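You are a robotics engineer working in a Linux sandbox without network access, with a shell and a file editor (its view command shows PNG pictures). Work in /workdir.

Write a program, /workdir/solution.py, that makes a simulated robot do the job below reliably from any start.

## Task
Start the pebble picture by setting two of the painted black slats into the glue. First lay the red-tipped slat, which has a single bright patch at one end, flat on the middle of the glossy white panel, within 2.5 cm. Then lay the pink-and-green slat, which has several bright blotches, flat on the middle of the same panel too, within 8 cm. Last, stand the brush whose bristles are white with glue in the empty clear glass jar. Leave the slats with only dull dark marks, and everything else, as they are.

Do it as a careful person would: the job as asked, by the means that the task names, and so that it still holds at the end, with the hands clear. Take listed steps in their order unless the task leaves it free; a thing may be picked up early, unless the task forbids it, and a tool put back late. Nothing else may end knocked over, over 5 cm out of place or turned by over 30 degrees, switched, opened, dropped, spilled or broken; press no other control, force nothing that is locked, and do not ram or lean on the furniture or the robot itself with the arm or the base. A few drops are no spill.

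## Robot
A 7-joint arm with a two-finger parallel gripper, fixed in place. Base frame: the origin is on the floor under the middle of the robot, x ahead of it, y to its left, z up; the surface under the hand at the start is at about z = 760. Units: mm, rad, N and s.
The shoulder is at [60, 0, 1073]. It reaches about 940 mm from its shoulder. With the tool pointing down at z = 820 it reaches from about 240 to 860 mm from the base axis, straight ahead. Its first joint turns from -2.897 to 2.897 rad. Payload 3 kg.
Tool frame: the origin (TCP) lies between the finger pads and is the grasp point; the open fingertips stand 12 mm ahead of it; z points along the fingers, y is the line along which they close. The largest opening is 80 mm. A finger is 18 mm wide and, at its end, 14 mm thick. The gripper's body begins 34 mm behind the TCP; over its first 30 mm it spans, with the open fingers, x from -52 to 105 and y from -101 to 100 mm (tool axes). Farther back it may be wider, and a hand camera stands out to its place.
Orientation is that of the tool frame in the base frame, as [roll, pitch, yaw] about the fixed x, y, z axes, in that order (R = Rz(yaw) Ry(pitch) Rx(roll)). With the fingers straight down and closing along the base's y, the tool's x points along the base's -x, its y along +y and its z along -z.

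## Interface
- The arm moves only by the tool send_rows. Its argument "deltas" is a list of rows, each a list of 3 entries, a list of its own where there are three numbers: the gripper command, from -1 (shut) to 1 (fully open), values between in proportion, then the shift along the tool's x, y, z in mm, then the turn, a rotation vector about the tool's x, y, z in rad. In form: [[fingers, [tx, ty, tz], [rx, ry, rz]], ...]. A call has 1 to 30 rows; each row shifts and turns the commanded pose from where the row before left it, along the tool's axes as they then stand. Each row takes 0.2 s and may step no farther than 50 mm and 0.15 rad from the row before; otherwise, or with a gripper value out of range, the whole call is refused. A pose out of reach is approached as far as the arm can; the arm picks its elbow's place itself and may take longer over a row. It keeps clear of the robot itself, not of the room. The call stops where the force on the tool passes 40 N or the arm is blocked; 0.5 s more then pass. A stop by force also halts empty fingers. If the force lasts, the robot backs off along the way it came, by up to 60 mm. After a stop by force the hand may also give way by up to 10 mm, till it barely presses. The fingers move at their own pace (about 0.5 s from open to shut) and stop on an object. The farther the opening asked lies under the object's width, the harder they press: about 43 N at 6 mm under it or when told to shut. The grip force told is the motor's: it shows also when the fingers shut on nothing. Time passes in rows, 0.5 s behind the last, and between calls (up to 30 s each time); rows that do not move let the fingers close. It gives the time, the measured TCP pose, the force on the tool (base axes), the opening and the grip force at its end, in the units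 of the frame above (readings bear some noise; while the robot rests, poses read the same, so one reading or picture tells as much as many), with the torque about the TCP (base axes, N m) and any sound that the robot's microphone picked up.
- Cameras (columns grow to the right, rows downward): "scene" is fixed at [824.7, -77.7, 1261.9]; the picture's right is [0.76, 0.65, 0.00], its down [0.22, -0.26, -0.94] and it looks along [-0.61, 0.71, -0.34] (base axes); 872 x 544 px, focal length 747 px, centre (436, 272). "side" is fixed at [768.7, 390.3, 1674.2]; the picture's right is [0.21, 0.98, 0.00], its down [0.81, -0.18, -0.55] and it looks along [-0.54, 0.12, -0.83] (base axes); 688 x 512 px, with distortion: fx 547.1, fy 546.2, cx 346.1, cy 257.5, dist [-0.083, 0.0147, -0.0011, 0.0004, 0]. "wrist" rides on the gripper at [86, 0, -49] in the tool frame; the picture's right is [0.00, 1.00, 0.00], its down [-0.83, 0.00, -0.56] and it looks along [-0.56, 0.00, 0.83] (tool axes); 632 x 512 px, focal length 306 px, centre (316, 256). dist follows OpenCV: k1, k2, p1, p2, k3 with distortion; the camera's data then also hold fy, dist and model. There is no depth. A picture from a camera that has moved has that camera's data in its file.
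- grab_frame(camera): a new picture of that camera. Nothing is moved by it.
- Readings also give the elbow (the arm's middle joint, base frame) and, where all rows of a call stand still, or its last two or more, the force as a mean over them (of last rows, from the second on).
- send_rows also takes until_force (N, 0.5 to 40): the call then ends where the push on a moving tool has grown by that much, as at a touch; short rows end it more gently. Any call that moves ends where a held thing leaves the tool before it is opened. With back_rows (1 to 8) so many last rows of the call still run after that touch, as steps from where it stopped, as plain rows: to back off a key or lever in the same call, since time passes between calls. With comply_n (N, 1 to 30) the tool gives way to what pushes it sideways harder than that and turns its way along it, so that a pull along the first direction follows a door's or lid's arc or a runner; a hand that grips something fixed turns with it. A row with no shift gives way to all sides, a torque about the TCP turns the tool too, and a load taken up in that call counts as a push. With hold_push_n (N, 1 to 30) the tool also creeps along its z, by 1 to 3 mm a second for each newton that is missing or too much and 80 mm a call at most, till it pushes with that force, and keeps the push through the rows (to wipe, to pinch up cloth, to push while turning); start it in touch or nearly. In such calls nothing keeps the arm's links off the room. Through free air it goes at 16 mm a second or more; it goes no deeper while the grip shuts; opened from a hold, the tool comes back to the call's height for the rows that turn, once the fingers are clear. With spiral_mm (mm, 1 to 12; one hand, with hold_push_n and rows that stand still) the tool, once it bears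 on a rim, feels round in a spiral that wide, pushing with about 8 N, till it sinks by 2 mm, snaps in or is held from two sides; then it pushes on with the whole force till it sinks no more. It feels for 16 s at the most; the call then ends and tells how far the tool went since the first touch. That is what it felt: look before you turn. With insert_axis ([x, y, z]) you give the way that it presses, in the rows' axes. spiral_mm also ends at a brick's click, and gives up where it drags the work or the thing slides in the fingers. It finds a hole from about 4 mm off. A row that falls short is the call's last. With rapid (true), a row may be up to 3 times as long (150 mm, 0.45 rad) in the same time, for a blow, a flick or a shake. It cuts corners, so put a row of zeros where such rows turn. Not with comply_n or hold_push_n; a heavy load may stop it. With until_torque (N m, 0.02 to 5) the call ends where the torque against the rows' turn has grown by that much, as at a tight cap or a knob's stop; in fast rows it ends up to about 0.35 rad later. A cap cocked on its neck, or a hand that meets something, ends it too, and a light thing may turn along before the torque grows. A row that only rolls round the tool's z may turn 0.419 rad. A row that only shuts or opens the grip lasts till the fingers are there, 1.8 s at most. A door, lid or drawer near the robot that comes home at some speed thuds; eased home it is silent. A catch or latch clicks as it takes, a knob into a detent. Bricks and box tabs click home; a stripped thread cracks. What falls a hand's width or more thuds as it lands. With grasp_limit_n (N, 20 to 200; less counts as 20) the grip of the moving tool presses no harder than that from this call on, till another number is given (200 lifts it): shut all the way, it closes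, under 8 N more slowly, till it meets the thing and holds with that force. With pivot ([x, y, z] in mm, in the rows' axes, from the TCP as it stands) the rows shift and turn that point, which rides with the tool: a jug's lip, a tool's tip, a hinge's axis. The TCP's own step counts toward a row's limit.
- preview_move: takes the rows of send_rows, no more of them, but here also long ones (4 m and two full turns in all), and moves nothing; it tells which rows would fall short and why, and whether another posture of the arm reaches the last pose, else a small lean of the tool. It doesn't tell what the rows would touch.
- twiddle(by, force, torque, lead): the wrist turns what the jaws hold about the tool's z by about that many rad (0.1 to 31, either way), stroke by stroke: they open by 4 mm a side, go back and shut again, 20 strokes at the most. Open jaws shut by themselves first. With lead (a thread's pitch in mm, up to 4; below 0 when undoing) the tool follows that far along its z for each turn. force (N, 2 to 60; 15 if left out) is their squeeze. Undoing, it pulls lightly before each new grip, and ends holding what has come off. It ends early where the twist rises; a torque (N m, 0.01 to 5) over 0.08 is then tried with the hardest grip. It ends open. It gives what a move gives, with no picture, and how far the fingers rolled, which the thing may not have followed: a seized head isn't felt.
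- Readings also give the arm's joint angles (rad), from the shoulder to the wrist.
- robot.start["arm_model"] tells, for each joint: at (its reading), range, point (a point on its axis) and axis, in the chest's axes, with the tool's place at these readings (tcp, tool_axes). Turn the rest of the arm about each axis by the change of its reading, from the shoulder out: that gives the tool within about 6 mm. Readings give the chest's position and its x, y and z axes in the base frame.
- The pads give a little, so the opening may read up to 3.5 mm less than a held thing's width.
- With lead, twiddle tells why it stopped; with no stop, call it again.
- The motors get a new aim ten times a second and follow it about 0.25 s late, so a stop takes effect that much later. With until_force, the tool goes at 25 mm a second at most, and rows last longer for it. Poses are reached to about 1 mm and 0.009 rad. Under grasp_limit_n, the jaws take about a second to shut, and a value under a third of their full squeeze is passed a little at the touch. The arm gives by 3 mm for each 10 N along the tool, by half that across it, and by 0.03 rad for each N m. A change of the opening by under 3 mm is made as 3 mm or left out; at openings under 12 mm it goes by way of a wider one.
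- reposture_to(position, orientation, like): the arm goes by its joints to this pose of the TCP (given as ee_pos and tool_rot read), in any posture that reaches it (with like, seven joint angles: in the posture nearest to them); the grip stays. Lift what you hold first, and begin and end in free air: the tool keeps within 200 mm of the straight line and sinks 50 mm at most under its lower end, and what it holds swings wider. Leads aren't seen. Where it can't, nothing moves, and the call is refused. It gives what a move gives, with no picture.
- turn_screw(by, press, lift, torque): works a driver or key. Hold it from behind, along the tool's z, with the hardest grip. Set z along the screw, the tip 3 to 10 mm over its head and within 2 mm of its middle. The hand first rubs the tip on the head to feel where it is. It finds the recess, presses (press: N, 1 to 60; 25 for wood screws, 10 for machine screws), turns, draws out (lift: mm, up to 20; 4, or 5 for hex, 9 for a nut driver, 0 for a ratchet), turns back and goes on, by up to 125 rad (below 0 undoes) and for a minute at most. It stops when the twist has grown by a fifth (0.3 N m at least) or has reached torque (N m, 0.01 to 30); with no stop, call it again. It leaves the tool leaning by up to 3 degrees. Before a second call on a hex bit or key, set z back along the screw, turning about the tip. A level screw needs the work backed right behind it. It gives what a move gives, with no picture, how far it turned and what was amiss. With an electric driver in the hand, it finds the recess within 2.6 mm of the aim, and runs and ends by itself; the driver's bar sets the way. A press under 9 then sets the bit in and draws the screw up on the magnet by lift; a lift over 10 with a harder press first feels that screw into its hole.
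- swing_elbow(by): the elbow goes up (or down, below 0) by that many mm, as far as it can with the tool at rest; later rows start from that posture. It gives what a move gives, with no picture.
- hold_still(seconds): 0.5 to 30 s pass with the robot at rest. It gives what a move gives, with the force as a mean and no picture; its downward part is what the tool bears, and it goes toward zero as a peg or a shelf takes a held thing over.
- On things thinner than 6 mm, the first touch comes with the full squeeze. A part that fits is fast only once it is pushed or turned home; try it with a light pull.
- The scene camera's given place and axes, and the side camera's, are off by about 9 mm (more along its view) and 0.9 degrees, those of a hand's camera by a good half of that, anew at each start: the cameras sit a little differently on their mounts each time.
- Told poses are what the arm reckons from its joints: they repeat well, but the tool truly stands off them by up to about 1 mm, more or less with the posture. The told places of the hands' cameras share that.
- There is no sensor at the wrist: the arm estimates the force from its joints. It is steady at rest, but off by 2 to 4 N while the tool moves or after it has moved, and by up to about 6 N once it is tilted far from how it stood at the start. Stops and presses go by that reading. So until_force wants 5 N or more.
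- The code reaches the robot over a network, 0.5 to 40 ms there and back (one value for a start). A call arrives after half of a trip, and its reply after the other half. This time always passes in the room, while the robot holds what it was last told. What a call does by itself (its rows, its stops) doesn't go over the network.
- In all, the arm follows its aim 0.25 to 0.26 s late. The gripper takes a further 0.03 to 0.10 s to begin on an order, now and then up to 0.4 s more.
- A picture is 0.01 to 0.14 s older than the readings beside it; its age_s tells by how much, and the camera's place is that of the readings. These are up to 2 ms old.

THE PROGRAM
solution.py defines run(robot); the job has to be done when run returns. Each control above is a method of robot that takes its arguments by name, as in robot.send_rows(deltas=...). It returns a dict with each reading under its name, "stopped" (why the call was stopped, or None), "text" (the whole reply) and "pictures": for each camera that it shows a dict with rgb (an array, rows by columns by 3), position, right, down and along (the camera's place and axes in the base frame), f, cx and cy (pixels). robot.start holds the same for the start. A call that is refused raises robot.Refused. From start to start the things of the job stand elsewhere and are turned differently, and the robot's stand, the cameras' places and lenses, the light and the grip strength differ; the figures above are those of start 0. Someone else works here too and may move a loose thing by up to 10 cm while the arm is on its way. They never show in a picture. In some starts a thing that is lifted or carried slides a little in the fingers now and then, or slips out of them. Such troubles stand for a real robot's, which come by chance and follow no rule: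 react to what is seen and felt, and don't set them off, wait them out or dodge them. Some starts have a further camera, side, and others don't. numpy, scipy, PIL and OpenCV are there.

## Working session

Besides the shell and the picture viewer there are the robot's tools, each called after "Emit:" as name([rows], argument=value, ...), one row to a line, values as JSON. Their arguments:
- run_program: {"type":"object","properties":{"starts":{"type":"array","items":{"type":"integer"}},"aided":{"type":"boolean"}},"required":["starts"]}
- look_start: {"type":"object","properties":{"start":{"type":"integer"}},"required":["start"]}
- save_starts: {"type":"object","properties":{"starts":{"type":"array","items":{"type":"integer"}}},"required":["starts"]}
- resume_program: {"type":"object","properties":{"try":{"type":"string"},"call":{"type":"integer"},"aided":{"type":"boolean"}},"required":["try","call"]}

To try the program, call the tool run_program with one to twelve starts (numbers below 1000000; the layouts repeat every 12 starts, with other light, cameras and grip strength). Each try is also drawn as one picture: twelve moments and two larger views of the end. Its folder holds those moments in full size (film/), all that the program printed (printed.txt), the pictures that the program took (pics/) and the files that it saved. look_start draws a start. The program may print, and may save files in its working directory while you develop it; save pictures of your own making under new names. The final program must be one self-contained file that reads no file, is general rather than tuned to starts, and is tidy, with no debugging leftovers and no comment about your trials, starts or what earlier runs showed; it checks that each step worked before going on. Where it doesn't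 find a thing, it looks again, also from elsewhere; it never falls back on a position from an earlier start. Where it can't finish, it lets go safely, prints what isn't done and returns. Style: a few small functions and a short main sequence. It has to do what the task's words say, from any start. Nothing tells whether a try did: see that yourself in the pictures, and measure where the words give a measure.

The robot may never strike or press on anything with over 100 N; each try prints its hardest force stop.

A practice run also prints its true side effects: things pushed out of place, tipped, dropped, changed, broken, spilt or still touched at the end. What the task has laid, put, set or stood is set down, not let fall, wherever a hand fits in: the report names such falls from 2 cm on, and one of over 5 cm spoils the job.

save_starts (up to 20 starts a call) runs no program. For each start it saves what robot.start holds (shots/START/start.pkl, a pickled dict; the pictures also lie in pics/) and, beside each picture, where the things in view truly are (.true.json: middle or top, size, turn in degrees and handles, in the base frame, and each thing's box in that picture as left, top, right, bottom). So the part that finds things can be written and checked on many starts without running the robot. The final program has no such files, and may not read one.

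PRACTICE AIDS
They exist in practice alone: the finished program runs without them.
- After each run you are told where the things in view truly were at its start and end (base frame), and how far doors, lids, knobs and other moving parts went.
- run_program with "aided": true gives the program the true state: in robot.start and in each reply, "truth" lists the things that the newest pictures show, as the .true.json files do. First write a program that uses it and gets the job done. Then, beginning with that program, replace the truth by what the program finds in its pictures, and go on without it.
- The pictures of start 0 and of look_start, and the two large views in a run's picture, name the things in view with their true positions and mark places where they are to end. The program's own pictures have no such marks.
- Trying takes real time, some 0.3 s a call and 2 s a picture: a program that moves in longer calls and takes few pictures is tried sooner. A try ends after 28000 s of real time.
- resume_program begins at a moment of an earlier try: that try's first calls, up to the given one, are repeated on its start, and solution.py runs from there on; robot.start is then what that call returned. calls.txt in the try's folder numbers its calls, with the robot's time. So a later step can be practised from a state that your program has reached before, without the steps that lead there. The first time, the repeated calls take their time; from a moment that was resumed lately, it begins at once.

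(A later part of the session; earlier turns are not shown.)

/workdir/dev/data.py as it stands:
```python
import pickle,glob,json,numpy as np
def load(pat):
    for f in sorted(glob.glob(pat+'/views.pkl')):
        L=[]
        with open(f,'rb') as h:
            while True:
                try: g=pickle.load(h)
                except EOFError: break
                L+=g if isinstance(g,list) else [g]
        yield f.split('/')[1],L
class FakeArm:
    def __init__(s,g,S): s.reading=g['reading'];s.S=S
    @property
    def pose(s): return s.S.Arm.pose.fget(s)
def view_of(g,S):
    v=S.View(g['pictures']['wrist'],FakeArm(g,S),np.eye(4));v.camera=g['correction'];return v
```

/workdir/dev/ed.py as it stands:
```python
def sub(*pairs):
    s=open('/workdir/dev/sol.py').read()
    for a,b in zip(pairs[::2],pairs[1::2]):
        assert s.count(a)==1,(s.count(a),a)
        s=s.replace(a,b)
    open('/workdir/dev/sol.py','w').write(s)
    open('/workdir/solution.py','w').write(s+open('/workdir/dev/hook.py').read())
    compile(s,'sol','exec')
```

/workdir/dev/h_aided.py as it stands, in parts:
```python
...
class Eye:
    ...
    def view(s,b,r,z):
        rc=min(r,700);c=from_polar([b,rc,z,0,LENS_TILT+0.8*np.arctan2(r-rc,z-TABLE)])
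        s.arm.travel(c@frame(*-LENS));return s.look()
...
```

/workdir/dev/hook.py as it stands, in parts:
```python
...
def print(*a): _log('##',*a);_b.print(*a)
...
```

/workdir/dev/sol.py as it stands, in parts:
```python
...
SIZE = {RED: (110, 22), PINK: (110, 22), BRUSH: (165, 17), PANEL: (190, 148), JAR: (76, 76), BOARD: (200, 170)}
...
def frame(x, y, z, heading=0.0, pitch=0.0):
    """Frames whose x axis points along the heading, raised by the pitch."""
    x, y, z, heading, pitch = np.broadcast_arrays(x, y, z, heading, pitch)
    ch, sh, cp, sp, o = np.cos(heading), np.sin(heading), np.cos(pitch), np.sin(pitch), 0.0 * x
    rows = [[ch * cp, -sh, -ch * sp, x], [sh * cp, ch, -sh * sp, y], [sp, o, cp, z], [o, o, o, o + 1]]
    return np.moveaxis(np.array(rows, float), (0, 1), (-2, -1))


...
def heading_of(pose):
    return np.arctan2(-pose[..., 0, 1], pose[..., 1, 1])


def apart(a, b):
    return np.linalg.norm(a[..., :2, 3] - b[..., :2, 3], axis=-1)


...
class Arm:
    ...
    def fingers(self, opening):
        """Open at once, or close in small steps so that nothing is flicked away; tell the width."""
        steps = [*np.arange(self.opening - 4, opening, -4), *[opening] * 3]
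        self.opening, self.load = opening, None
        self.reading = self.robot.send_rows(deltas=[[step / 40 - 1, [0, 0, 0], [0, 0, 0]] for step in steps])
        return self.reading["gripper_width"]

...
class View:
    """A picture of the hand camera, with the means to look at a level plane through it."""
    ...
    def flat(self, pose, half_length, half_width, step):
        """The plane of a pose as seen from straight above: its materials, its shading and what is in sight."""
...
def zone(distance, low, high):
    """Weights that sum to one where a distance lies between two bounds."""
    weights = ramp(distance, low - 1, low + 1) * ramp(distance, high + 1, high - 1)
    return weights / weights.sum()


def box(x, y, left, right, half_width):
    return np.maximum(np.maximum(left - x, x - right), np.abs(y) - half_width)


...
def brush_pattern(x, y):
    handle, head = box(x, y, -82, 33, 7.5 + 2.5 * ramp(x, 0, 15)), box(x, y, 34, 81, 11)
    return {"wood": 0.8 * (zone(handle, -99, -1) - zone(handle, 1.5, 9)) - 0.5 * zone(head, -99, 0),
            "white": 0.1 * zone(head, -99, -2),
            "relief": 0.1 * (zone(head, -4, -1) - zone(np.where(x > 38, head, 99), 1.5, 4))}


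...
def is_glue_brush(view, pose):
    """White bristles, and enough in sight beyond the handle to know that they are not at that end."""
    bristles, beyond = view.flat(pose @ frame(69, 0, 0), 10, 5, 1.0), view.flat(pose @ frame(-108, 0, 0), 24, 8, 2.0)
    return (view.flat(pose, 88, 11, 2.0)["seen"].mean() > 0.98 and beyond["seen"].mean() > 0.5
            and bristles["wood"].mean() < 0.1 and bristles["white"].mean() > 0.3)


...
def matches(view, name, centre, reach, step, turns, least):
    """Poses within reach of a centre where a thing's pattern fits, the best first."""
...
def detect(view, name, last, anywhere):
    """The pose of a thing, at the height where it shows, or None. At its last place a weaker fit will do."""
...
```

```bash
cd /workdir; for s in 48 50; do grep -B10 -A6 "missed" runs/016_start$s/trace.txt | cut -c1-150; echo; done; grep -h -B3 -A6 "slipped" runs/016_start{50,101}/trace.txt | cut -c1-150
```

```text
PLAN pink-an cost 12.0 hand [83.0, 761.0, 782.0, 255.0, 0.0] off 0.0 skew -0 open 38 feel True end [67.0, 713.0, 782.0, 294.0, 0.0]
50 repo 0 83.7 [148.0, 757.0, 1000.2] w 80.1 F [-1, -1, 0] q [1.4, 0.8, 0.0, 1.1, -0.0, 1.3, -1.3]   
51 look 13  pink-an(2,1) pads 2 [-2.1, -2.8, 3.2]
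52 send 4 85.6 [148.2, 755.5, 889.7] w 80.1 F [-1, -1, -1] q [1.4, 0.9, 0.0, 1.2, -0.0, 1.1, -1.3]   
53 look 14  pink-an(2,-0) pads 2 [-2.0, -2.8, 3.1]
   TRUTH pink- [174.0, 705.0, 772.0] 68.0 0
54 send 9 90.0 [147.1, 757.1, 801.9] w 37.8 F [0, 0, 0] q [1.4, 1.0, 0.0, 1.2, -0.0, 1.0, -1.3]   
55 send 14 92.3 [147.2, 757.2, 788.3] w 37.5 F [0, 0, 1] q [1.4, 1.1, 0.0, 1.1, -0.0, 0.9, -1.3] stopped in row 9: the force on the tool changed by as
56 send 1 93.1 [147.0, 757.5, 790.7] w 37.8 F [0, 0, -1] q [1.4, 1.1, 0.0, 1.1, -0.0, 0.9, -1.3]   
57 send 12 96.0 [147.0, 757.4, 790.5] w 0.0 F [0, 0, -1] q [1.4, 1.1, 0.0, 1.1, -0.0, 0.9, -1.3]   
## Setback with the pink-and-green slat: the fingers missed it.
58 send 3 97.3 [147.0, 757.5, 790.6] w 12.0 F [0, 0, -1] q [1.4, 1.1, 0.0, 1.1, -0.0, 0.9, -1.3]   
59 send 3 98.6 [147.3, 756.7, 889.7] w 12.0 F [0, 0, 0] q [1.4, 0.9, 0.1, 1.2, -0.0, 1.1, -1.3]   
60 send 4 100.0 [147.6, 756.5, 999.9] w 12.0 F [-1, 0, -1] q [1.4, 0.8, 0.1, 1.1, -0.1, 1.3, -1.3]   
61 send 3 101.5 [147.6, 756.5, 1000.0] w 80.1 F [-1, 0, 0] q [1.4, 0.8, 0.1, 1.1, -0.1, 1.3, -1.3]   
62 repo 0 103.0 [278.6, 688.4, 1048.2] w 80.1 F [-1, 0, -1] q [1.7, 0.7, -0.4, 1.2, -0.2, 1.3, -1.4]   
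63 look 15  brownb[164,706] glassj(0,1) gluedp(-2,0) pink-an(0,1) red-tip(-1,-0) pads 2 [-1.9, -2.8, 3.1]

PLAN pink-an cost 11.2 hand [85.0, 721.0, 782.0, 183.0, 0.0] off -10.0 skew -0 open 38 feel True end [73.0, 765.0, 782.0, 112.0, 0.0]
58 repo 0 96.1 [117.9, 718.5, 1000.1] w 79.8 F [0, 1, 1] q [1.5, 0.6, -0.0, 1.4, 0.0, 1.2, -0.1]   
59 look 13  pink-an(-1,1) red-tip(2,0) pads 2 [-1.5, 0.2, 5.0]
60 send 4 97.8 [117.4, 718.9, 889.8] w 79.8 F [0, -1, 0] q [1.5, 0.7, -0.0, 1.5, 0.0, 1.0, -0.0]   
61 look 14  pink-an(-2,0) pads 2 [-1.4, 0.1, 5.0]
   TRUTH pink- [56.0, 715.0, 772.0] 177.0 0
62 send 9 102.3 [116.8, 720.8, 802.1] w 38.5 F [-1, 0, -1] q [1.5, 0.9, 0.0, 1.4, -0.0, 0.8, -0.0]   
63 send 14 105.1 [116.8, 720.8, 780.2] w 38.4 F [1, -1, 1] q [1.5, 0.9, -0.0, 1.4, 0.0, 0.8, -0.1] stopped in row 12: the force on the tool changed by
64 send 1 105.9 [116.2, 719.8, 782.0] w 38.5 F [1, 0, -1] q [1.5, 0.9, -0.0, 1.4, 0.0, 0.8, -0.1]   
65 send 12 110.0 [116.2, 719.8, 782.0] w 0.0 F [1, 0, -1] q [1.5, 0.9, -0.0, 1.4, 0.0, 0.8, -0.1]   
## Setback with the pink-and-green slat: the fingers missed it.
66 send 3 111.3 [116.2, 719.8, 782.0] w 12.0 F [1, 0, -1] q [1.5, 0.9, -0.0, 1.4, 0.0, 0.8, -0.1]   
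67 send 4 112.7 [116.4, 720.6, 890.0] w 12.0 F [-1, 2, 0] q [1.5, 0.7, -0.0, 1.4, 0.0, 1.0, -0.0]   
68 send 4 114.0 [116.3, 720.4, 1000.3] w 12.0 F [0, 0, -1] q [1.5, 0.6, 0.0, 1.4, -0.0, 1.2, -0.0]   
69 send 3 115.5 [116.4, 720.5, 1000.6] w 80.0 F [0, 0, -1] q [1.5, 0.6, 0.0, 1.4, -0.0, 1.2, -0.0]   
70 repo 0 118.1 [250.6, 696.5, 1048.7] w 80.0 F [-1, 1, -1] q [1.7, 0.7, -0.4, 1.2, -0.2, 1.3, -1.4]   
71 look 15  brownb[115,708] gluedp(-1,4) red-tip(0,-0) pads 2 [-1.4, 0.1, 5.0]

   TRUTH red-t [264.0, 711.0, 772.0] -72.0 0
30 send 6 54.8 [305.4, 684.6, 812.0] w 0.0 F [-1, 0, 0] q [1.3, 0.9, -0.1, 1.4, 0.1, 0.9, -2.0] stopped in row 6: the held thing left the tool; the co
31 send 3 56.2 [305.5, 684.8, 812.2] w 20.0 F [-1, 0, 0] q [1.3, 0.9, -0.1, 1.4, 0.1, 0.9, -2.0]   
## Setback with the red-tipped slat: it slipped out of the fingers.
32 send 3 57.3 [305.5, 684.2, 889.4] w 20.0 F [-1, 0, 0] q [1.3, 0.8, -0.1, 1.4, 0.1, 1.0, -2.0]   
33 send 4 58.6 [305.3, 683.8, 999.1] w 20.0 F [1, 0, -1] q [1.3, 0.6, -0.1, 1.3, 0.1, 1.2, -2.0]   
34 send 3 60.2 [305.4, 684.6, 999.9] w 79.7 F [2, 0, 0] q [1.3, 0.6, -0.1, 1.3, 0.1, 1.2, -2.0]   
35 repo 0 61.8 [252.3, 696.2, 1048.6] w 79.7 F [0, 2, -2] q [1.7, 0.7, -0.4, 1.2, -0.2, 1.3, -1.4]   
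36 look 7  brownb[114,706] gluebr(1,-1) gluedp(-1,4) red-tip(-1,-0) pads 2 [-1.5, 0.2, 4.8]
PLAN red-tip cost 1.7 hand [74.0, 739.0, 782.0, 305.0, 0.0] off 0.0 skew 0 open 38 feel False end [70.0, 731.0, 782.0, 295.0, 0.0]
--
32 send 10 55.5 [282.7, 723.6, 778.2] w 20.5 F [0, -1, 0] q [0.9, 1.0, 0.4, 1.6, -0.9, 0.2, -2.6]   
33 send 2 56.6 [282.5, 723.7, 814.4] w 0.0 F [-2, 0, -1] q [0.8, 0.9, 0.4, 1.6, -0.9, 0.2, -2.7] stopped in row 2: the held thing left the tool; the c
34 send 3 57.9 [282.4, 723.8, 814.4] w 19.8 F [-2, 0, -1] q [0.8, 0.9, 0.4, 1.6, -0.9, 0.2, -2.7]   
## Setback with the red-tipped slat: it slipped out of the fingers.
35 send 3 59.0 [282.2, 723.4, 889.6] w 19.8 F [-1, -1, -1] q [0.7, 0.8, 0.6, 1.7, -0.8, 0.3, -2.7]   
36 send 4 60.4 [282.1, 723.2, 1000.1] w 19.8 F [-2, -2, -1] q [0.6, 0.7, 0.8, 1.7, -0.7, 0.5, -2.8]   
37 send 3 61.9 [282.1, 723.4, 1000.3] w 80.0 F [-2, -2, 0] q [0.6, 0.7, 0.8, 1.7, -0.7, 0.5, -2.8]   
38 repo 0 64.6 [293.7, 683.6, 1048.7] w 80.0 F [-2, -1, 1] q [1.7, 0.7, -0.5, 1.2, -0.2, 1.3, -1.4]   
39 look 9  brownb[164,704] gluebr(1,-0) gluedp(-2,-0) red-tip(1,-0) pads 2 [4.4, 1.3, -0.9]
PLAN red-tip cost 11.6 hand [73.0, 755.0, 785.0, 372.0, 30.0] off -40.0 skew 0 open 31 feel True end [68.0, 828.0, 785.0, 318.0, 30.0]
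```

```bash
cd /workdir; grep -h "TRUTH glue " runs/0*/trace.txt | awk '$NF>60 && $6<790' | head; grep -l "glue brush: it slipped\|Trying again: it slipped" runs/0*/trace.txt; python3 - <<'E'
import sys;sys.path[:0]=['dev']
from data import *
for n,L in load('runs/007*'):
    for i,g in enumerate(L):
        for k,t in g.get('known',{}).items():
            if 'brush' in k and isinstance(t,dict) and t.get('tilt',0)>40 and t['centre'][2]<790: print(n,i,t['centre'],t['yaw'],t['tilt'],t.get('size'))
E
```

```text
   TRUTH glue  [256.0, 464.0, 953.0] 61.0 68
   TRUTH glue  [259.0, 477.0, 858.0] 63.0 68
   TRUTH glue  [261.0, 477.0, 841.0] 61.0 67
   TRUTH glue  [258.0, 473.0, 838.0] 58.0 61
   TRUTH glue  [590.0, 349.0, 951.0] -11.0 79
   TRUTH glue  [603.0, 348.0, 855.0] -9.0 80
   TRUTH glue  [603.0, 347.0, 846.0] -9.0 79
   TRUTH glue  [258.0, 421.0, 954.0] 59.0 68
   TRUTH glue  [264.0, 433.0, 858.0] 59.0 67
   TRUTH glue  [264.0, 433.0, 841.0] 60.0 67
runs/004_start1/trace.txt
runs/004_start11/trace.txt
runs/007_start26/trace.txt
runs/007_start28/trace.txt
runs/007_start29/trace.txt
runs/007_start32/trace.txt
runs/009_start42/trace.txt
007_start32 33 [483.0, 426.0, 772.0] 175.0 90 [165.0, 24.0, 9.0]
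007_start32 34 [483.0, 426.0, 772.0] 175.0 90 [165.0, 24.0, 9.0]
007_start32 35 [483.0, 426.0, 772.0] 175.0 90 [165.0, 24.0, 9.0]
007_start32 36 [483.0, 426.0, 772.0] 175.0 90 [165.0, 24.0, 9.0]
007_start32 37 [483.0, 426.0, 772.0] 175.0 90 [165.0, 24.0, 9.0]
007_start32 38 [483.0, 426.0, 772.0] 175.0 90 [165.0, 24.0, 9.0]
007_start32 39 [483.0, 426.0, 772.0] 175.0 90 [165.0, 24.0, 9.0]
007_start32 40 [483.0, 426.0, 772.0] 175.0 90 [165.0, 24.0, 9.0]
007_start32 41 [483.0, 426.0, 772.0] 175.0 90 [165.0, 24.0, 9.0]
007_start32 42 [483.0, 426.0, 772.0] 175.0 90 [165.0, 24.0, 9.0]
```

```bash
cd /workdir; python3 - <<'E'
import sys;sys.path[:0]=['dev']
from data import *;import cv2
n,L=next(load('runs/007_start32'))
ims=[]
for i in range(33,43):
    p=L[i]['pictures']['wrist'];d=np.array([483,426,772.])-p['position'];z=d@p['along'];u=p['cx']+p['f']*(d@p['right'])/z;v=p['cy']+p['f']*(d@p['down'])/z
    print(i,np.round(p['position']),round(u),round(v),list(L[i].keys()) if i==33 else '')
    im=cv2.getRectSubPix(p['rgb'],(220,220),(u,v));ims.append(cv2.resize(im,(380,380),interpolation=cv2.INTER_CUBIC))
cv2.imwrite('/tmp/a.png',np.vstack([np.hstack(ims[:5]),np.hstack(ims[5:])])[...,::-1])
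E
grep -B3 -A3 "slipped" runs/007_start32/trace.txt | cut -c1-170 | tail -22
```

```text
33 [ 342.  358. 1100.] 381 126 ['stopped', 'text', 'taken', 'truth', 'pictures', 'holding', 'known', 'pose', 'opening']
34 [ 483.  427. 1100.] 316 255 
35 [ 342.  359. 1100.] 380 126 
36 [ 483.  427. 1099.] 316 254 
37 [ 342.  359. 1100.] 379 126 
38 [ 483.  427. 1100.] 318 255 
39 [ 342.  358. 1100.] 380 125 
40 [ 484.  426. 1100.] 317 255 
41 [ 343.  358. 1100.] 378 127 
42 [ 483.  426. 1099.] 318 253 
## {'cost': np.float64(0.6), 'hold': array([10., -1.,  0.]), 'hand': array([5.4000e-01, 7.3674e+02, 7.8200e+02, 2.5700e+00, 0.0000e+00]), 'opening': np.float64(35.1), 'go
20 send_rows 1 31.6 [691.2, 378.9, 809.1] w 20.4 F [0.7, 0.1, -1.6] q [1.14, 1.19, -0.91, 1.29, 0.96, 1.11, 0.16]   
21 send_rows 5 32.8 [721.6, 284.9, 809.4] w 0.0 F [1.0, -0.3, -0.7] q [1.05, 1.15, -0.92, 1.39, 0.98, 1.08, -0.06] stopped in row 4: the held thing left the tool; the com
## Trying again: it slipped out of the fingers
22 send_rows 3 34.0 [721.2, 284.2, 890.3] w 0.0 F [1.8, -0.6, 0.2] q [1.1, 1.04, -1.0, 1.42, 0.91, 1.18, -0.04]   
23 send_rows 3 35.5 [720.8, 285.1, 890.3] w 79.8 F [2.3, -1.0, 1.3] q [1.1, 1.04, -1.0, 1.42, 0.91, 1.18, -0.04]   
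24 send_rows 30 42.0 [683.3, 227.5, 1000.2] w 79.8 F [-0.2, 0.3, -2.0] q [1.09, 0.35, -0.74, 2.12, 0.09, 0.26, -2.82]   
```

View /tmp/a.png

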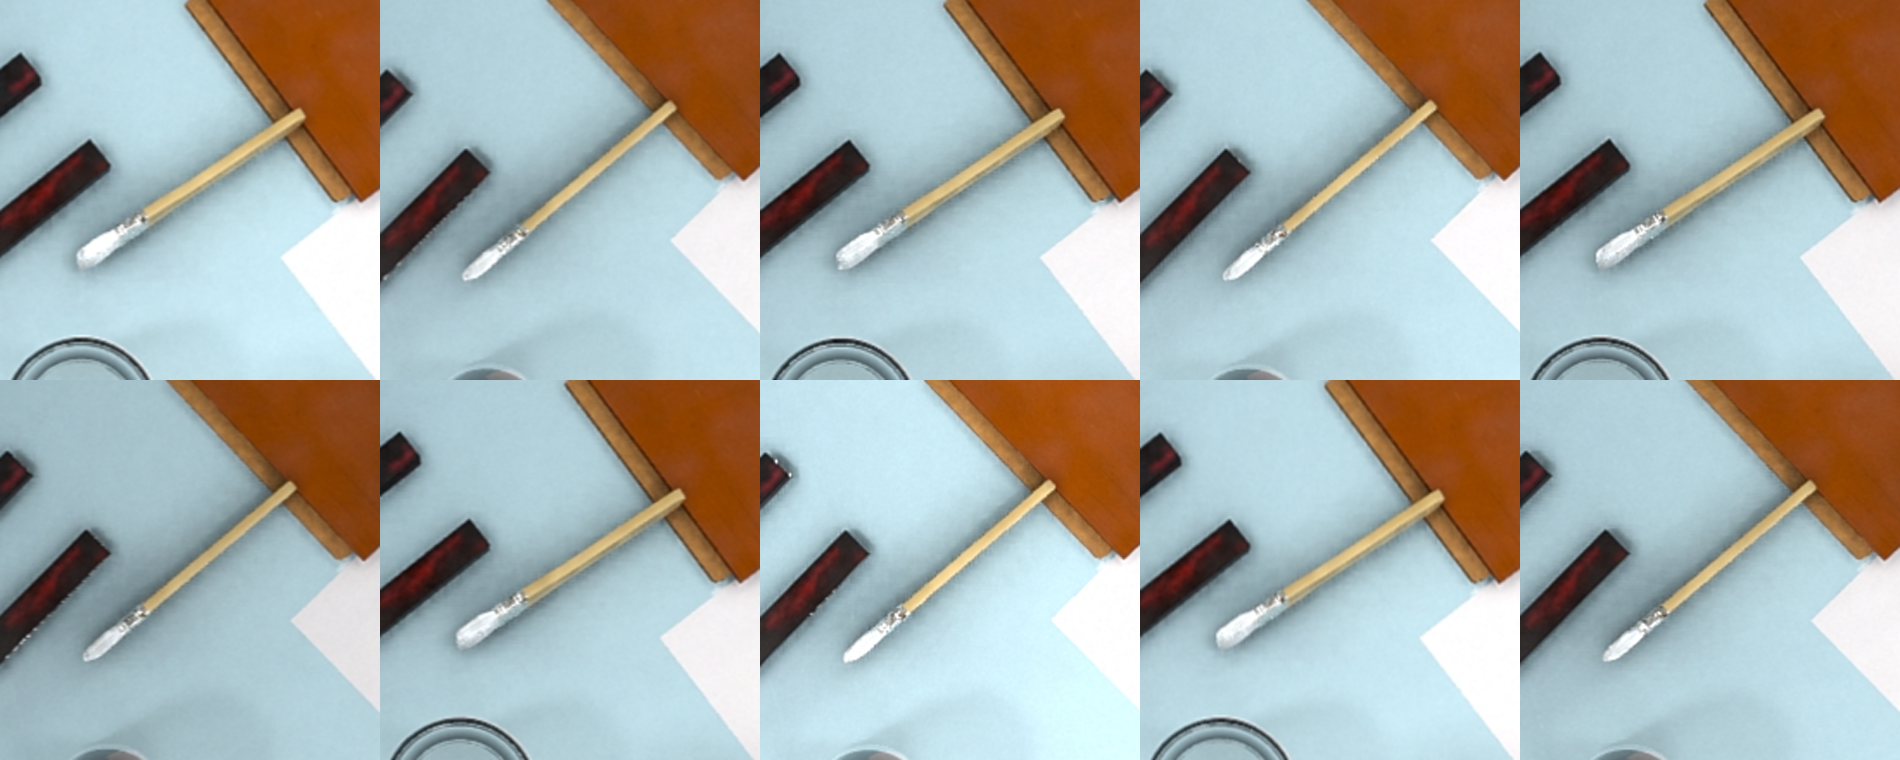

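```bash
cd /workdir/dev; cp sol.py /tmp/old_sol.py; cat > /tmp/e.py <<'E'
import sys;sys.path.insert(0,'/workdir/dev')
from ed import sub
sub('''    return {"wood": 0.8 * (zone(handle, -99, -1) - zone(handle, 1.5, 9)) - 0.5 * zone(head, -99, 0),
''','''    on_edge = box(x, y, -82, 33, 4.2)
    return {"wood": (0.3 * zone(handle, -99, -1) + 0.5 * zone(on_edge, -99, -1)
                     - 0.8 * zone(handle, 1.5, 9) - 0.5 * zone(head, -99, 0)),
''',
'''    """White bristles, and enough in sight beyond the handle to know that they are not at that end."""
    bristles, beyond = view.flat(pose @ frame(69, 0, 0), 10, 5, 1.0), view.flat(pose @ frame(-108, 0, 0), 24, 8, 2.0)
    return (view.flat(pose, 88, 11, 2.0)["seen"].mean() > 0.98 and beyond["seen"].mean() > 0.5
''','''    """White bristles, a handle that is not the board's edge, and enough in sight to tell the ends apart."""
    bristles, beyond = view.flat(pose @ frame(69, 0, 0), 10, 5, 1.0), view.flat(pose @ frame(-108, 0, 0), 24, 8, 2.0)
    left, right = (view.flat(pose @ frame(-25, side, 0), 54, 4, 2.0)["board"].mean() for side in (15, -15))
    return (view.flat(pose, 88, 11, 2.0)["seen"].mean() > 0.98 and beyond["seen"].mean() > 0.5 and abs(left - right) < 0.6
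''',
'''    if abs(arm.fingers(0) - SIZE[name][1]) > 6:
''','''    if not 5 < arm.fingers(0) < SIZE[name][1] + 6:
''')
E
python3 /tmp/e.py; cat > /tmp/b.py <<'E'
import sys;sys.path[:0]=['dev','/tmp']
from data import *;import sol as S,old_sol as O
import collections
part=int(sys.argv[1]);cnt=collections.Counter();err={'old':[],'new':[]}
for k,(n,L) in enumerate(x for pat in ('runs/009*','runs/013*') for x in load(pat)):
    if k%2!=part: continue
    for i,g in enumerate(L):
        t=g['known'].get(S.BRUSH)
        if t is None or g['load']==S.BRUSH: continue
        for tag,M in (('old',O),('new',S)):
            v=view_of(g,M);p=M.detect(v,M.BRUSH,None,True)
            if p is None: cnt[tag,'none']+=1;continue
            y=np.radians(t['yaw']);d=(p[:2,3]-t['centre'][:2])@M.frame(0,0,0,y)[:2,:2];a=np.degrees((M.heading_of(p)-y+np.pi)%(2*np.pi)-np.pi)
            if np.hypot(*d)>10 or abs(a)>6: cnt[tag,'false']+=1;print(tag,n,i,p[:2,3].round(),round(a),t['centre'],flush=True)
            else: cnt[tag,'ok']+=1;err[tag].append([*d,a])
print(cnt,{k:np.sqrt(np.mean(np.square(v),0)).round(2) for k,v in err.items()})
E
cd ..; (OMP_NUM_THREADS=1 python3 /tmp/b.py 0 > /tmp/b0.txt &  OMP_NUM_THREADS=1 python3 /tmp/b.py 1 > /tmp/b1.txt; wait); cat /tmp/b0.txt /tmp/b1.txt | tail -30; python3 - <<'E'
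import sys;sys.path[:0]=['dev']
from data import *;import sol as S
n,L=next(load('runs/007_start32'))
class A: pass
for i in (33,34,35,36,39,40):
    g=L[i];a=A();a.pose=g['pose'];a.reading={'gripper_width':80}
    v=S.View(g['pictures']['wrist'],a,np.eye(4));p=S.detect(v,S.BRUSH,None,True)
    q=S.matches(v,S.BRUSH,np.array([483.,426]),12,1.0,np.radians(np.arange(168,182)),0.2)[0];lay=v.flat(q,100,100,1.0);w=S.brush_pattern(lay['x'],lay['y'])
    print(i,None if p is None else (p[:2,3].round(),np.degrees(S.heading_of(p)).round()),{k:round(float((w[k]*lay[k]).sum()),2) for k in w},S.is_glue_brush(v,q))
E
```

```text
old 009_start45 2 [ 560. -343.] 180 [547.0, -297.0, 764.0]
new 009_start45 2 [ 560. -343.] 180 [547.0, -297.0, 764.0]
Counter({('old', 'none'): 158, ('new', 'none'): 158, ('old', 'ok'): 101, ('new', 'ok'): 101, ('old', 'false'): 1, ('new', 'false'): 1}) {'old': array([1.64, 1.32, 0.67]), 'new': array([1.64, 1.31, 0.68])}
old 009_start42 1 [324. 548.] -179 [368.0, 519.0, 764.0]
new 009_start42 1 [323. 548.] -179 [368.0, 519.0, 764.0]
old 009_start42 8 [325. 543.] -180 [368.0, 519.0, 764.0]
new 009_start42 8 [325. 543.] -180 [368.0, 519.0, 764.0]
old 009_start42 11 [325. 543.] -180 [368.0, 519.0, 764.0]
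new 009_start42 11 [325. 543.] -180 [368.0, 519.0, 764.0]
old 009_start42 15 [325. 543.] -180 [368.0, 519.0, 764.0]
new 009_start42 15 [325. 543.] -180 [368.0, 519.0, 764.0]
old 013_start102 4 [324. 544.] -179 [368.0, 519.0, 764.0]
new 013_start102 4 [324. 544.] -179 [368.0, 519.0, 764.0]
old 013_start102 12 [326. 544.] -180 [368.0, 519.0, 764.0]
new 013_start102 12 [326. 544.] -180 [368.0, 519.0, 764.0]
old 013_start102 15 [326. 543.] -180 [368.0, 519.0, 764.0]
new 013_start102 15 [326. 543.] -180 [368.0, 519.0, 764.0]
old 013_start102 18 [325. 543.] -180 [368.0, 519.0, 764.0]
new 013_start102 18 [325. 543.] -179 [368.0, 519.0, 764.0]
old 013_start102 21 [326. 543.] -180 [368.0, 519.0, 764.0]
new 013_start102 21 [326. 543.] -180 [368.0, 519.0, 764.0]
Counter({('old', 'none'): 138, ('new', 'none'): 137, ('new', 'ok'): 85, ('old', 'ok'): 84, ('old', 'false'): 9, ('new', 'false'): 9}) {'old': array([1.59, 0.94, 0.51]), 'new': array([1.44, 0.93, 0.51])}
33 (array([486., 429.]), np.float64(173.0)) {'wood': 0.64, 'white': 0.04, 'relief': 0.04} True
34 None {'wood': 0.51, 'white': 0.03, 'relief': 0.08} False
35 (array([487., 429.]), np.float64(173.0)) {'wood': 0.64, 'white': 0.04, 'relief': 0.04} True
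36 None {'wood': 0.5, 'white': 0.03, 'relief': 0.07} False
39 (array([486., 429.]), np.float64(173.0)) {'wood': 0.64, 'white': 0.04, 'relief': 0.04} True
40 None {'wood': 0.5, 'white': 0.02, 'relief': 0.08} False
```

```bash
cd /workdir/dev; wc -l sol.py hook.py; sed -n 1,330p sol.py
```

```text
  854 sol.py
   50 hook.py
  904 total
"""Lay two painted slats in the glue, then stand the glue brush in the jar.

Frames are 4x4 matrices in the base frame, in mm. A thing's frame lies on its support, with x along
its length. The hand's frame lies at the TCP, with x to the camera's side and z to the wrist.
"""
import itertools

import cv2
import numpy as np
from scipy import ndimage, optimize
from scipy.spatial.transform import Rotation

RED, PINK, BRUSH = "red-tipped slat", "pink-and-green slat", "glue brush"
PANEL, JAR, BOARD = "glued panel", "glass jar", "brown board"
SIZE = {RED: (110, 22), PINK: (110, 22), BRUSH: (165, 17), PANEL: (190, 148), JAR: (76, 76), BOARD: (200, 170)}
LOOSE, BASES = {RED, PINK, BRUSH, JAR}, {PANEL, BOARD}
TOLERANCE = {RED: 20, PINK: 75}
TABLE, PANEL_TOP, JAR_FLOOR, JAR_RIM = 760.0, 768.0, 767.0, 855.0
HOVER, HIGH = 890.0, 1000.0
TIP_GAP, BRUSH_LEAN = 2.0, np.radians(22)
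TABLE_COLOUR = np.array([160.0, 190.0, 197.0])

SHOULDER, MAX_STRETCH, MAX_BEARING = np.array([60.0, 0.0, 1073.0]), 714.0, 1.7
TOOL_AXES = np.diag([1.0, -1.0, -1.0])
LENS = np.array([86.0, 0.0, 49.0])
OPEN_PADS = np.array([(1.1, -44.7, -1.7), (1.1, 44.7, -1.7)])
FINGER = np.array([(x, y, z) for x in (-13, 13)
                   for y, z in ((-2, -14), (17, -14), (-2, 10), (32, 25), (32, 40), (2, 40))])
HAND_BALLS = np.array([(0, y, z, r) for y in range(-84, 85, 28) for z, r in ((52, 19), (85, 27))]
                      + [(-40, y, z, 15) for y in (-12, 12) for z in (65, 85)]
                      + [(94, 0, 75, 24), (55, 0, 95, 12), (0, 0, 145, 52), (0, 0, 210, 55)], float)


class Setback(Exception):
    """A step did not work and has to be begun again."""


class Slip(Setback):
    """The held thing has left the fingers."""


class Failure(Exception):
    """The job cannot be finished."""


# ---------------------------------------------------------------- geometry

def combinations(*values):
    return np.array(list(itertools.product(*values)), float).T


def frame(x, y, z, heading=0.0, pitch=0.0):
    """Frames whose x axis points along the heading, raised by the pitch."""
    x, y, z, heading, pitch = np.broadcast_arrays(x, y, z, heading, pitch)
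    ch, sh, cp, sp, o = np.cos(heading), np.sin(heading), np.cos(pitch), np.sin(pitch), 0.0 * x
    rows = [[ch * cp, -sh, -ch * sp, x], [sh * cp, ch, -sh * sp, y], [sp, o, cp, z], [o, o, o, o + 1]]
    return np.moveaxis(np.array(rows, float), (0, 1), (-2, -1))


def at_height(pose, z):
    pose = pose.copy()
    pose[..., 2, 3] = z
    return pose


def raised(pose, by):
    return at_height(pose, pose[..., 2, 3] + by)


def heading_of(pose):
    return np.arctan2(-pose[..., 0, 1], pose[..., 1, 1])


def apart(a, b):
    return np.linalg.norm(a[..., :2, 3] - b[..., :2, 3], axis=-1)


def carried(pose, points):
    """Points given in the pose's frame, in the base frame."""
    return np.asarray(points) @ np.swapaxes(pose[..., :3, :3], -1, -2) + pose[..., None, :3, 3]


def outline(name):
    """Points along both long sides of a thing, in its own frame."""
    return combinations(np.linspace(-0.5, 0.5, 13) * SIZE[name][0], np.array([-0.5, 0.5]) * SIZE[name][1], [0]).T


def outside(points, pose, size):
    """Signed distance, seen from above, of points from a rectangle."""
    over = np.abs((points[..., :2] - pose[:2, 3]) @ pose[:2, :2]) - np.array(size) / 2
    return np.linalg.norm(np.maximum(over, 0), axis=-1) + np.minimum(over.max(-1), 0)


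def to_polar(pose):
    """Bearing, radius, height, wrist turn (unwrapped over the last joint's range) and pitch."""
    x, y, z = np.moveaxis(pose[..., :3, 3] - SHOULDER * [1, 1, 0], -1, 0)
    bearing = np.arctan2(y, x)
    turn = (heading_of(pose) - bearing - np.pi / 4) % (2 * np.pi) + np.pi / 4
    return np.stack([bearing, np.hypot(x, y), z, turn, np.arcsin(pose[..., 2, 0])], -1)


def from_polar(bearing, radius, z, turn, pitch):
    x, y = SHOULDER[0] + radius * np.cos(bearing), SHOULDER[1] + radius * np.sin(bearing)
    return frame(x, y, z, bearing + turn, pitch)


def wrist_of(hand):
    """Where the wrist joint stands when the arm reaches for the hand's pose."""
    axis = hand[..., :3, 2]
    back = hand[..., :3, 3] + 207 * axis
    inward = SHOULDER - back
    inward = inward - axis * np.sum(inward * axis, -1, keepdims=True)
    return back + 88 * inward / np.linalg.norm(inward, axis=-1, keepdims=True)


def stretch(hand):
    return np.linalg.norm(wrist_of(hand) - SHOULDER, axis=-1)


def drawn_in(polar, limit=MAX_STRETCH - 15):
    """Poses from polar coordinates, nearer to the shoulder where they would be out of reach."""
    bearing, radius, *rest = np.transpose(polar)
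    for _ in range(5):
        radius = radius - np.maximum(stretch(from_polar(bearing, radius, *rest)) - limit, 0)
    return from_polar(bearing, radius, *rest)


def route(start, end, step=35.0, lag=1):
    """Poses from start to end, round the shoulder. With a lag over one the turn runs ahead of the shift."""
    a, b = to_polar(start), to_polar(end)
    d = b - a
    length = np.linalg.norm([d[0] * max(a[1], b[1]), d[1], d[2]])
    count = int(max(length / step, np.hypot(d[0] + d[3], d[4]) / 0.11)) + 1
    shares = np.linspace(0, 1, count + 1)[1:, None] ** [lag, lag, 1, 1, 1]
    return drawn_in(a + shares * d, max(MAX_STRETCH - 15, stretch(start), stretch(end)) + 1)


# ---------------------------------------------------------------- the arm

class Arm:
    def __init__(self, robot):
        self.robot, self.reading, self.opening = robot, robot.start, 80.0
        self.load = self.taken_at = None

    @property
    def pose(self):
        pose = np.eye(4)
        pose[:3, :3] = Rotation.from_euler("xyz", self.reading["tool_rot"]).as_matrix() @ TOOL_AXES
        pose[:3, 3] = self.reading["ee_pos"]
        return pose

    def fingers(self, opening):
        """Open at once, or close in small steps so that nothing is flicked away; tell the width."""
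        steps = [*np.arange(self.opening - 4, opening, -4), *[opening] * 3]
        self.opening, self.load = opening, None
        self.reading = self.robot.send_rows(deltas=[[step / 40 - 1, [0, 0, 0], [0, 0, 0]] for step in steps])
        return self.reading["gripper_width"]

    def follow(self, poses, **options):
        """Send the hand through the poses; tell whether it was stopped on the way."""
        rows, last = [], self.pose
        for pose in poses:
            step = np.linalg.inv(last) @ pose
            shift, turn = TOOL_AXES @ step[:3, 3], TOOL_AXES @ Rotation.from_matrix(step[:3, :3]).as_rotvec()
            parts = int(max(np.linalg.norm(shift) / 49, np.linalg.norm(turn) / 0.145)) + 1
            rows += [[self.opening / 40 - 1, list(shift / parts), list(turn / parts)]] * parts
            last = pose
        for first in range(0, len(rows), 30):
            self.reading = self.robot.send_rows(deltas=rows[first:first + 30], **options)
            if self.load and (self.reading["gripper_width"] < 4 or "left the tool" in str(self.reading["stopped"])):
                self.fingers(20)
                raise Slip("it slipped out of the fingers")
            if self.reading["stopped"]:
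                return True
        return False

    def move(self, goal, within=6.0, gently=False, lag=1):
        """Move through free air and end within so many mm of the goal."""
        for _ in range(3):
            way = route(self.pose, goal, 10 if gently else 35, lag)
            if self.follow(way, **({"until_force": 10} if gently else {})):
                raise Setback("the hand was stopped on its way")
            error = np.linalg.inv(self.pose) @ goal
            miss = np.linalg.norm(error[:3, 3]) + 60 * Rotation.from_matrix(error[:3, :3]).magnitude()
            if miss < within:
                return
        if miss > within + 6:
            raise Setback("a pose was out of reach")

    def rise(self, z):
        if self.pose[2, 3] < min(z, HOVER) - 4:
            self.move(at_height(self.pose, min(z, HOVER)), within=10)
        if self.pose[2, 3] < z - 10:
            self.move(drawn_in(to_polar(at_height(self.pose, z))), within=25)

    def reposture(self, goal):
        """Go by the joints to a pose, in the arm's easiest posture; tell whether there was a way."""
        bearing, _, _, turn, _ = to_polar(goal)
        angles = Rotation.from_matrix(goal[:3, :3] @ TOOL_AXES).as_euler("xyz")
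        try:
            self.reading = self.robot.reposture_to(position=list(goal[:3, 3]), orientation=list(angles),
                                                   like=[bearing, 0.3, 0, 1.7, 0, 1.2, np.pi - turn])
        except self.robot.Refused:
            return False
        if self.reading["stopped"]:
            raise Setback("the hand was stopped on its way")
        return True

    def swing(self, goal):
        """Take the open hand high over the table to a pose."""
        self.rise(HIGH)
        if self.opening < 80:
            self.fingers(80)
        if not self.reposture(goal):
            self.move(goal, within=15)

    def leave_mast(self):
        """If the forearm lies behind the mast on the robot's stand, take it out sideways and over the top."""
        bearing = to_polar(self.pose)[0]
        front, out, behind = from_polar(np.array([1.3, bearing, 2.8]), 560, 1130, np.pi, 0)
        if bearing > MAX_BEARING and not self.reposture(front):
            self.follow([*route(self.pose, out), *route(out, behind)])
            for pose in (behind, *from_polar(np.array([2.8, 1.3]), 350, 1750, np.pi, -1.3), front):
                self.reposture(pose)

    def touch(self, goal, beyond):
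        """Feel slowly down to the goal or so far beyond it; tell whether something was met."""
        return self.follow(route(self.pose, raised(goal, -beyond), 2.5), until_force=6)


# ---------------------------------------------------------------- pictures

def ramp(value, none, full):
    return np.clip((value - none) / (full - none), 0, 1).astype(np.float32)


def balanced(rgb):
    """The picture with its colours scaled so that the table top has a standard blue."""
    rgb = cv2.GaussianBlur(rgb.astype(np.float32), (0, 0), 0.7)
    pixels = cv2.blur(rgb, (5, 5))[:340:4, ::4].reshape(-1, 3) + 1
    pixels = pixels[pixels[:, 1] > 0.55 * np.percentile(pixels[:, 1], 90)]
    blueness = (pixels[:, 1] + pixels[:, 2]) / pixels[:, 0]
    table = np.median(pixels[blueness > 0.93 * np.percentile(blueness, 93)], 0) - 0.99
    return rgb * (TABLE_COLOUR / table).astype(np.float32)


def materials(rgb):
    """For each pixel, from 0 to 1, how much it looks like each material."""
    r, g, b = np.moveaxis(rgb + 1, -1, 0)
    warmth = cv2.blur((r + g) / (2 * b) - 1, (3, 3))
    brown = ramp((g - b) / (r + 15), 0.06, 0.22) * ramp(r - g, 5, 25)
    return dict(board=brown * ramp(g / r, 0.75, 0.65),
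                paint=ramp(g, 115, 60) * (1 - brown),
                bright=ramp(r - g, 68, 92) * ramp(g / r, 0.5, 0.4) * (1 - brown),
                wood=ramp(b / r, 0.86, 0.72) * ramp(g / r, 0.72, 0.8) * ramp(r, 80, 110),
                white=ramp(r, 168, 190) * ramp(b / r, 0.82, 0.9) * ramp(b / r, 1.17, 1.1),
                glue=ramp(warmth, 0.004, 0.024) * ramp(warmth, 0.07, 0.05) * ramp(g, 135, 160),
                table=ramp(b / r, 1.1, 1.15) * ramp(b / r, 1.45, 1.35) * ramp(g, 85, 110))


class View:
    """A picture of the hand camera, with the means to look at a level plane through it."""

    def __init__(self, picture, arm, correction):
        self.rgb, self.hand, self.told = balanced(picture["rgb"]), arm.pose, np.eye(4)
        self.told[:3] = np.transpose([picture[key] for key in ("right", "down", "along", "position")])
        self.f, self.centre = picture["f"], np.array([picture["cx"], picture["cy"]]) - 0.5
        self.camera = self.told @ correction
        self.open_sight = np.ones(self.rgb.shape[:2], np.float32)
        for side in (-1, 1):
            corners = carried(self.hand, (FINGER + (0, arm.reading["gripper_width"] / 2, 0)) * (1, side, 1))
            cv2.fillConvexPoly(self.open_sight, cv2.convexHull(np.int32(self.pixels(corners))), 0)

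    def pixels(self, points):
        local = (points - self.camera[:3, 3]) @ self.camera[:3, :3]
        return self.f * local[..., :2] / np.maximum(local[..., 2:], 1) + self.centre

    def ray(self, pixel):
        """The way that a pixel looks, in the camera's axes."""
        return np.r_[(pixel - self.centre) / self.f, 1]

    def flat(self, pose, half_length, half_width, step):
        """The plane of a pose as seen from straight above: its materials, its shading and what is in sight."""
        x, y = np.meshgrid(np.arange(-half_length, half_length + 0.01, step),
                           np.arange(-half_width, half_width + 0.01, step))
        pixels = np.float32(self.pixels(carried(pose, np.stack([x, y, 0 * x], -1))))
        blur = 0.4 * step * self.f / (self.camera[2, 3] - pose[2, 3])
        rgb = cv2.remap(cv2.GaussianBlur(self.rgb, (0, 0), blur), pixels, None, cv2.INTER_LINEAR)
        seen = cv2.remap(self.open_sight, pixels, None, cv2.INTER_LINEAR) > 0.99
        grey = rgb.mean(-1) + 1
        layers = dict(materials(rgb), line=ramp(grey / ndimage.grey_closing(grey, int(12 / step) | 1), 0.93, 0.7),
                      relief=np.clip((grey / cv2.GaussianBlur(grey, (0, 0), 4 / step) - 1) / 0.035, -1, 1))
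        return dict({name: layer * seen for name, layer in layers.items()}, seen=seen, grey=grey, x=x, y=y)


def find_pads(views):
    """The open finger pads, which stay dark in all pictures: their places and rays in the camera's axes."""
    dark = np.uint8(np.max([view.rgb.mean(-1) for view in views], 0) < 95)
    _, _, stats, middles = cv2.connectedComponentsWithStats(cv2.morphologyEx(dark, cv2.MORPH_OPEN, np.ones((7, 7))))
    middles = middles[np.abs(stats[:, cv2.CC_STAT_AREA] - 3900) < 1600]
    view, pads = views[-1], []
    for place in carried(view.hand, OPEN_PADS):
        pads += [((place - view.told[:3, 3]) @ view.told[:3, :3], view.ray(middle))
                 for middle in middles if np.linalg.norm(middle - view.pixels(place)) < 60]
    return pads


def calibrate(pads, sightings):
    """The correction of the camera's told mount that best fits the pads and repeated sightings of resting things."""
    stays, told, rays, heights = (np.array(column) for column in zip(*sightings)) if sightings else [None] * 4

    def correction(values):
        matrix = frame(*values[:3])
        matrix[:3, :3] = Rotation.from_rotvec(values[3:] / 600).as_matrix()
        return matrix

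    def misfits(values):
        mount = correction(values)
        errors = [values / 6] + [1.5 * np.cross(place - mount[:3, 3], mount[:3, :3] @ ray) for place, ray in pads]
        if sightings:
            cameras, together = told @ mount, stays[:, None] == stays
            ways = np.einsum("nij,nj->ni", cameras[:, :3, :3], rays)
            spots = cameras[:, :2, 3] + ways[:, :2] * ((heights - cameras[:, 2, 3]) / ways[:, 2])[:, None]
            errors.append(np.ravel(spots - together @ spots / together.sum(1, keepdims=True)) / 1.5)
        return np.concatenate(errors)

    return correction(optimize.least_squares(misfits, np.zeros(6), loss="soft_l1").x)


# ---------------------------------------------------------------- finding things
```

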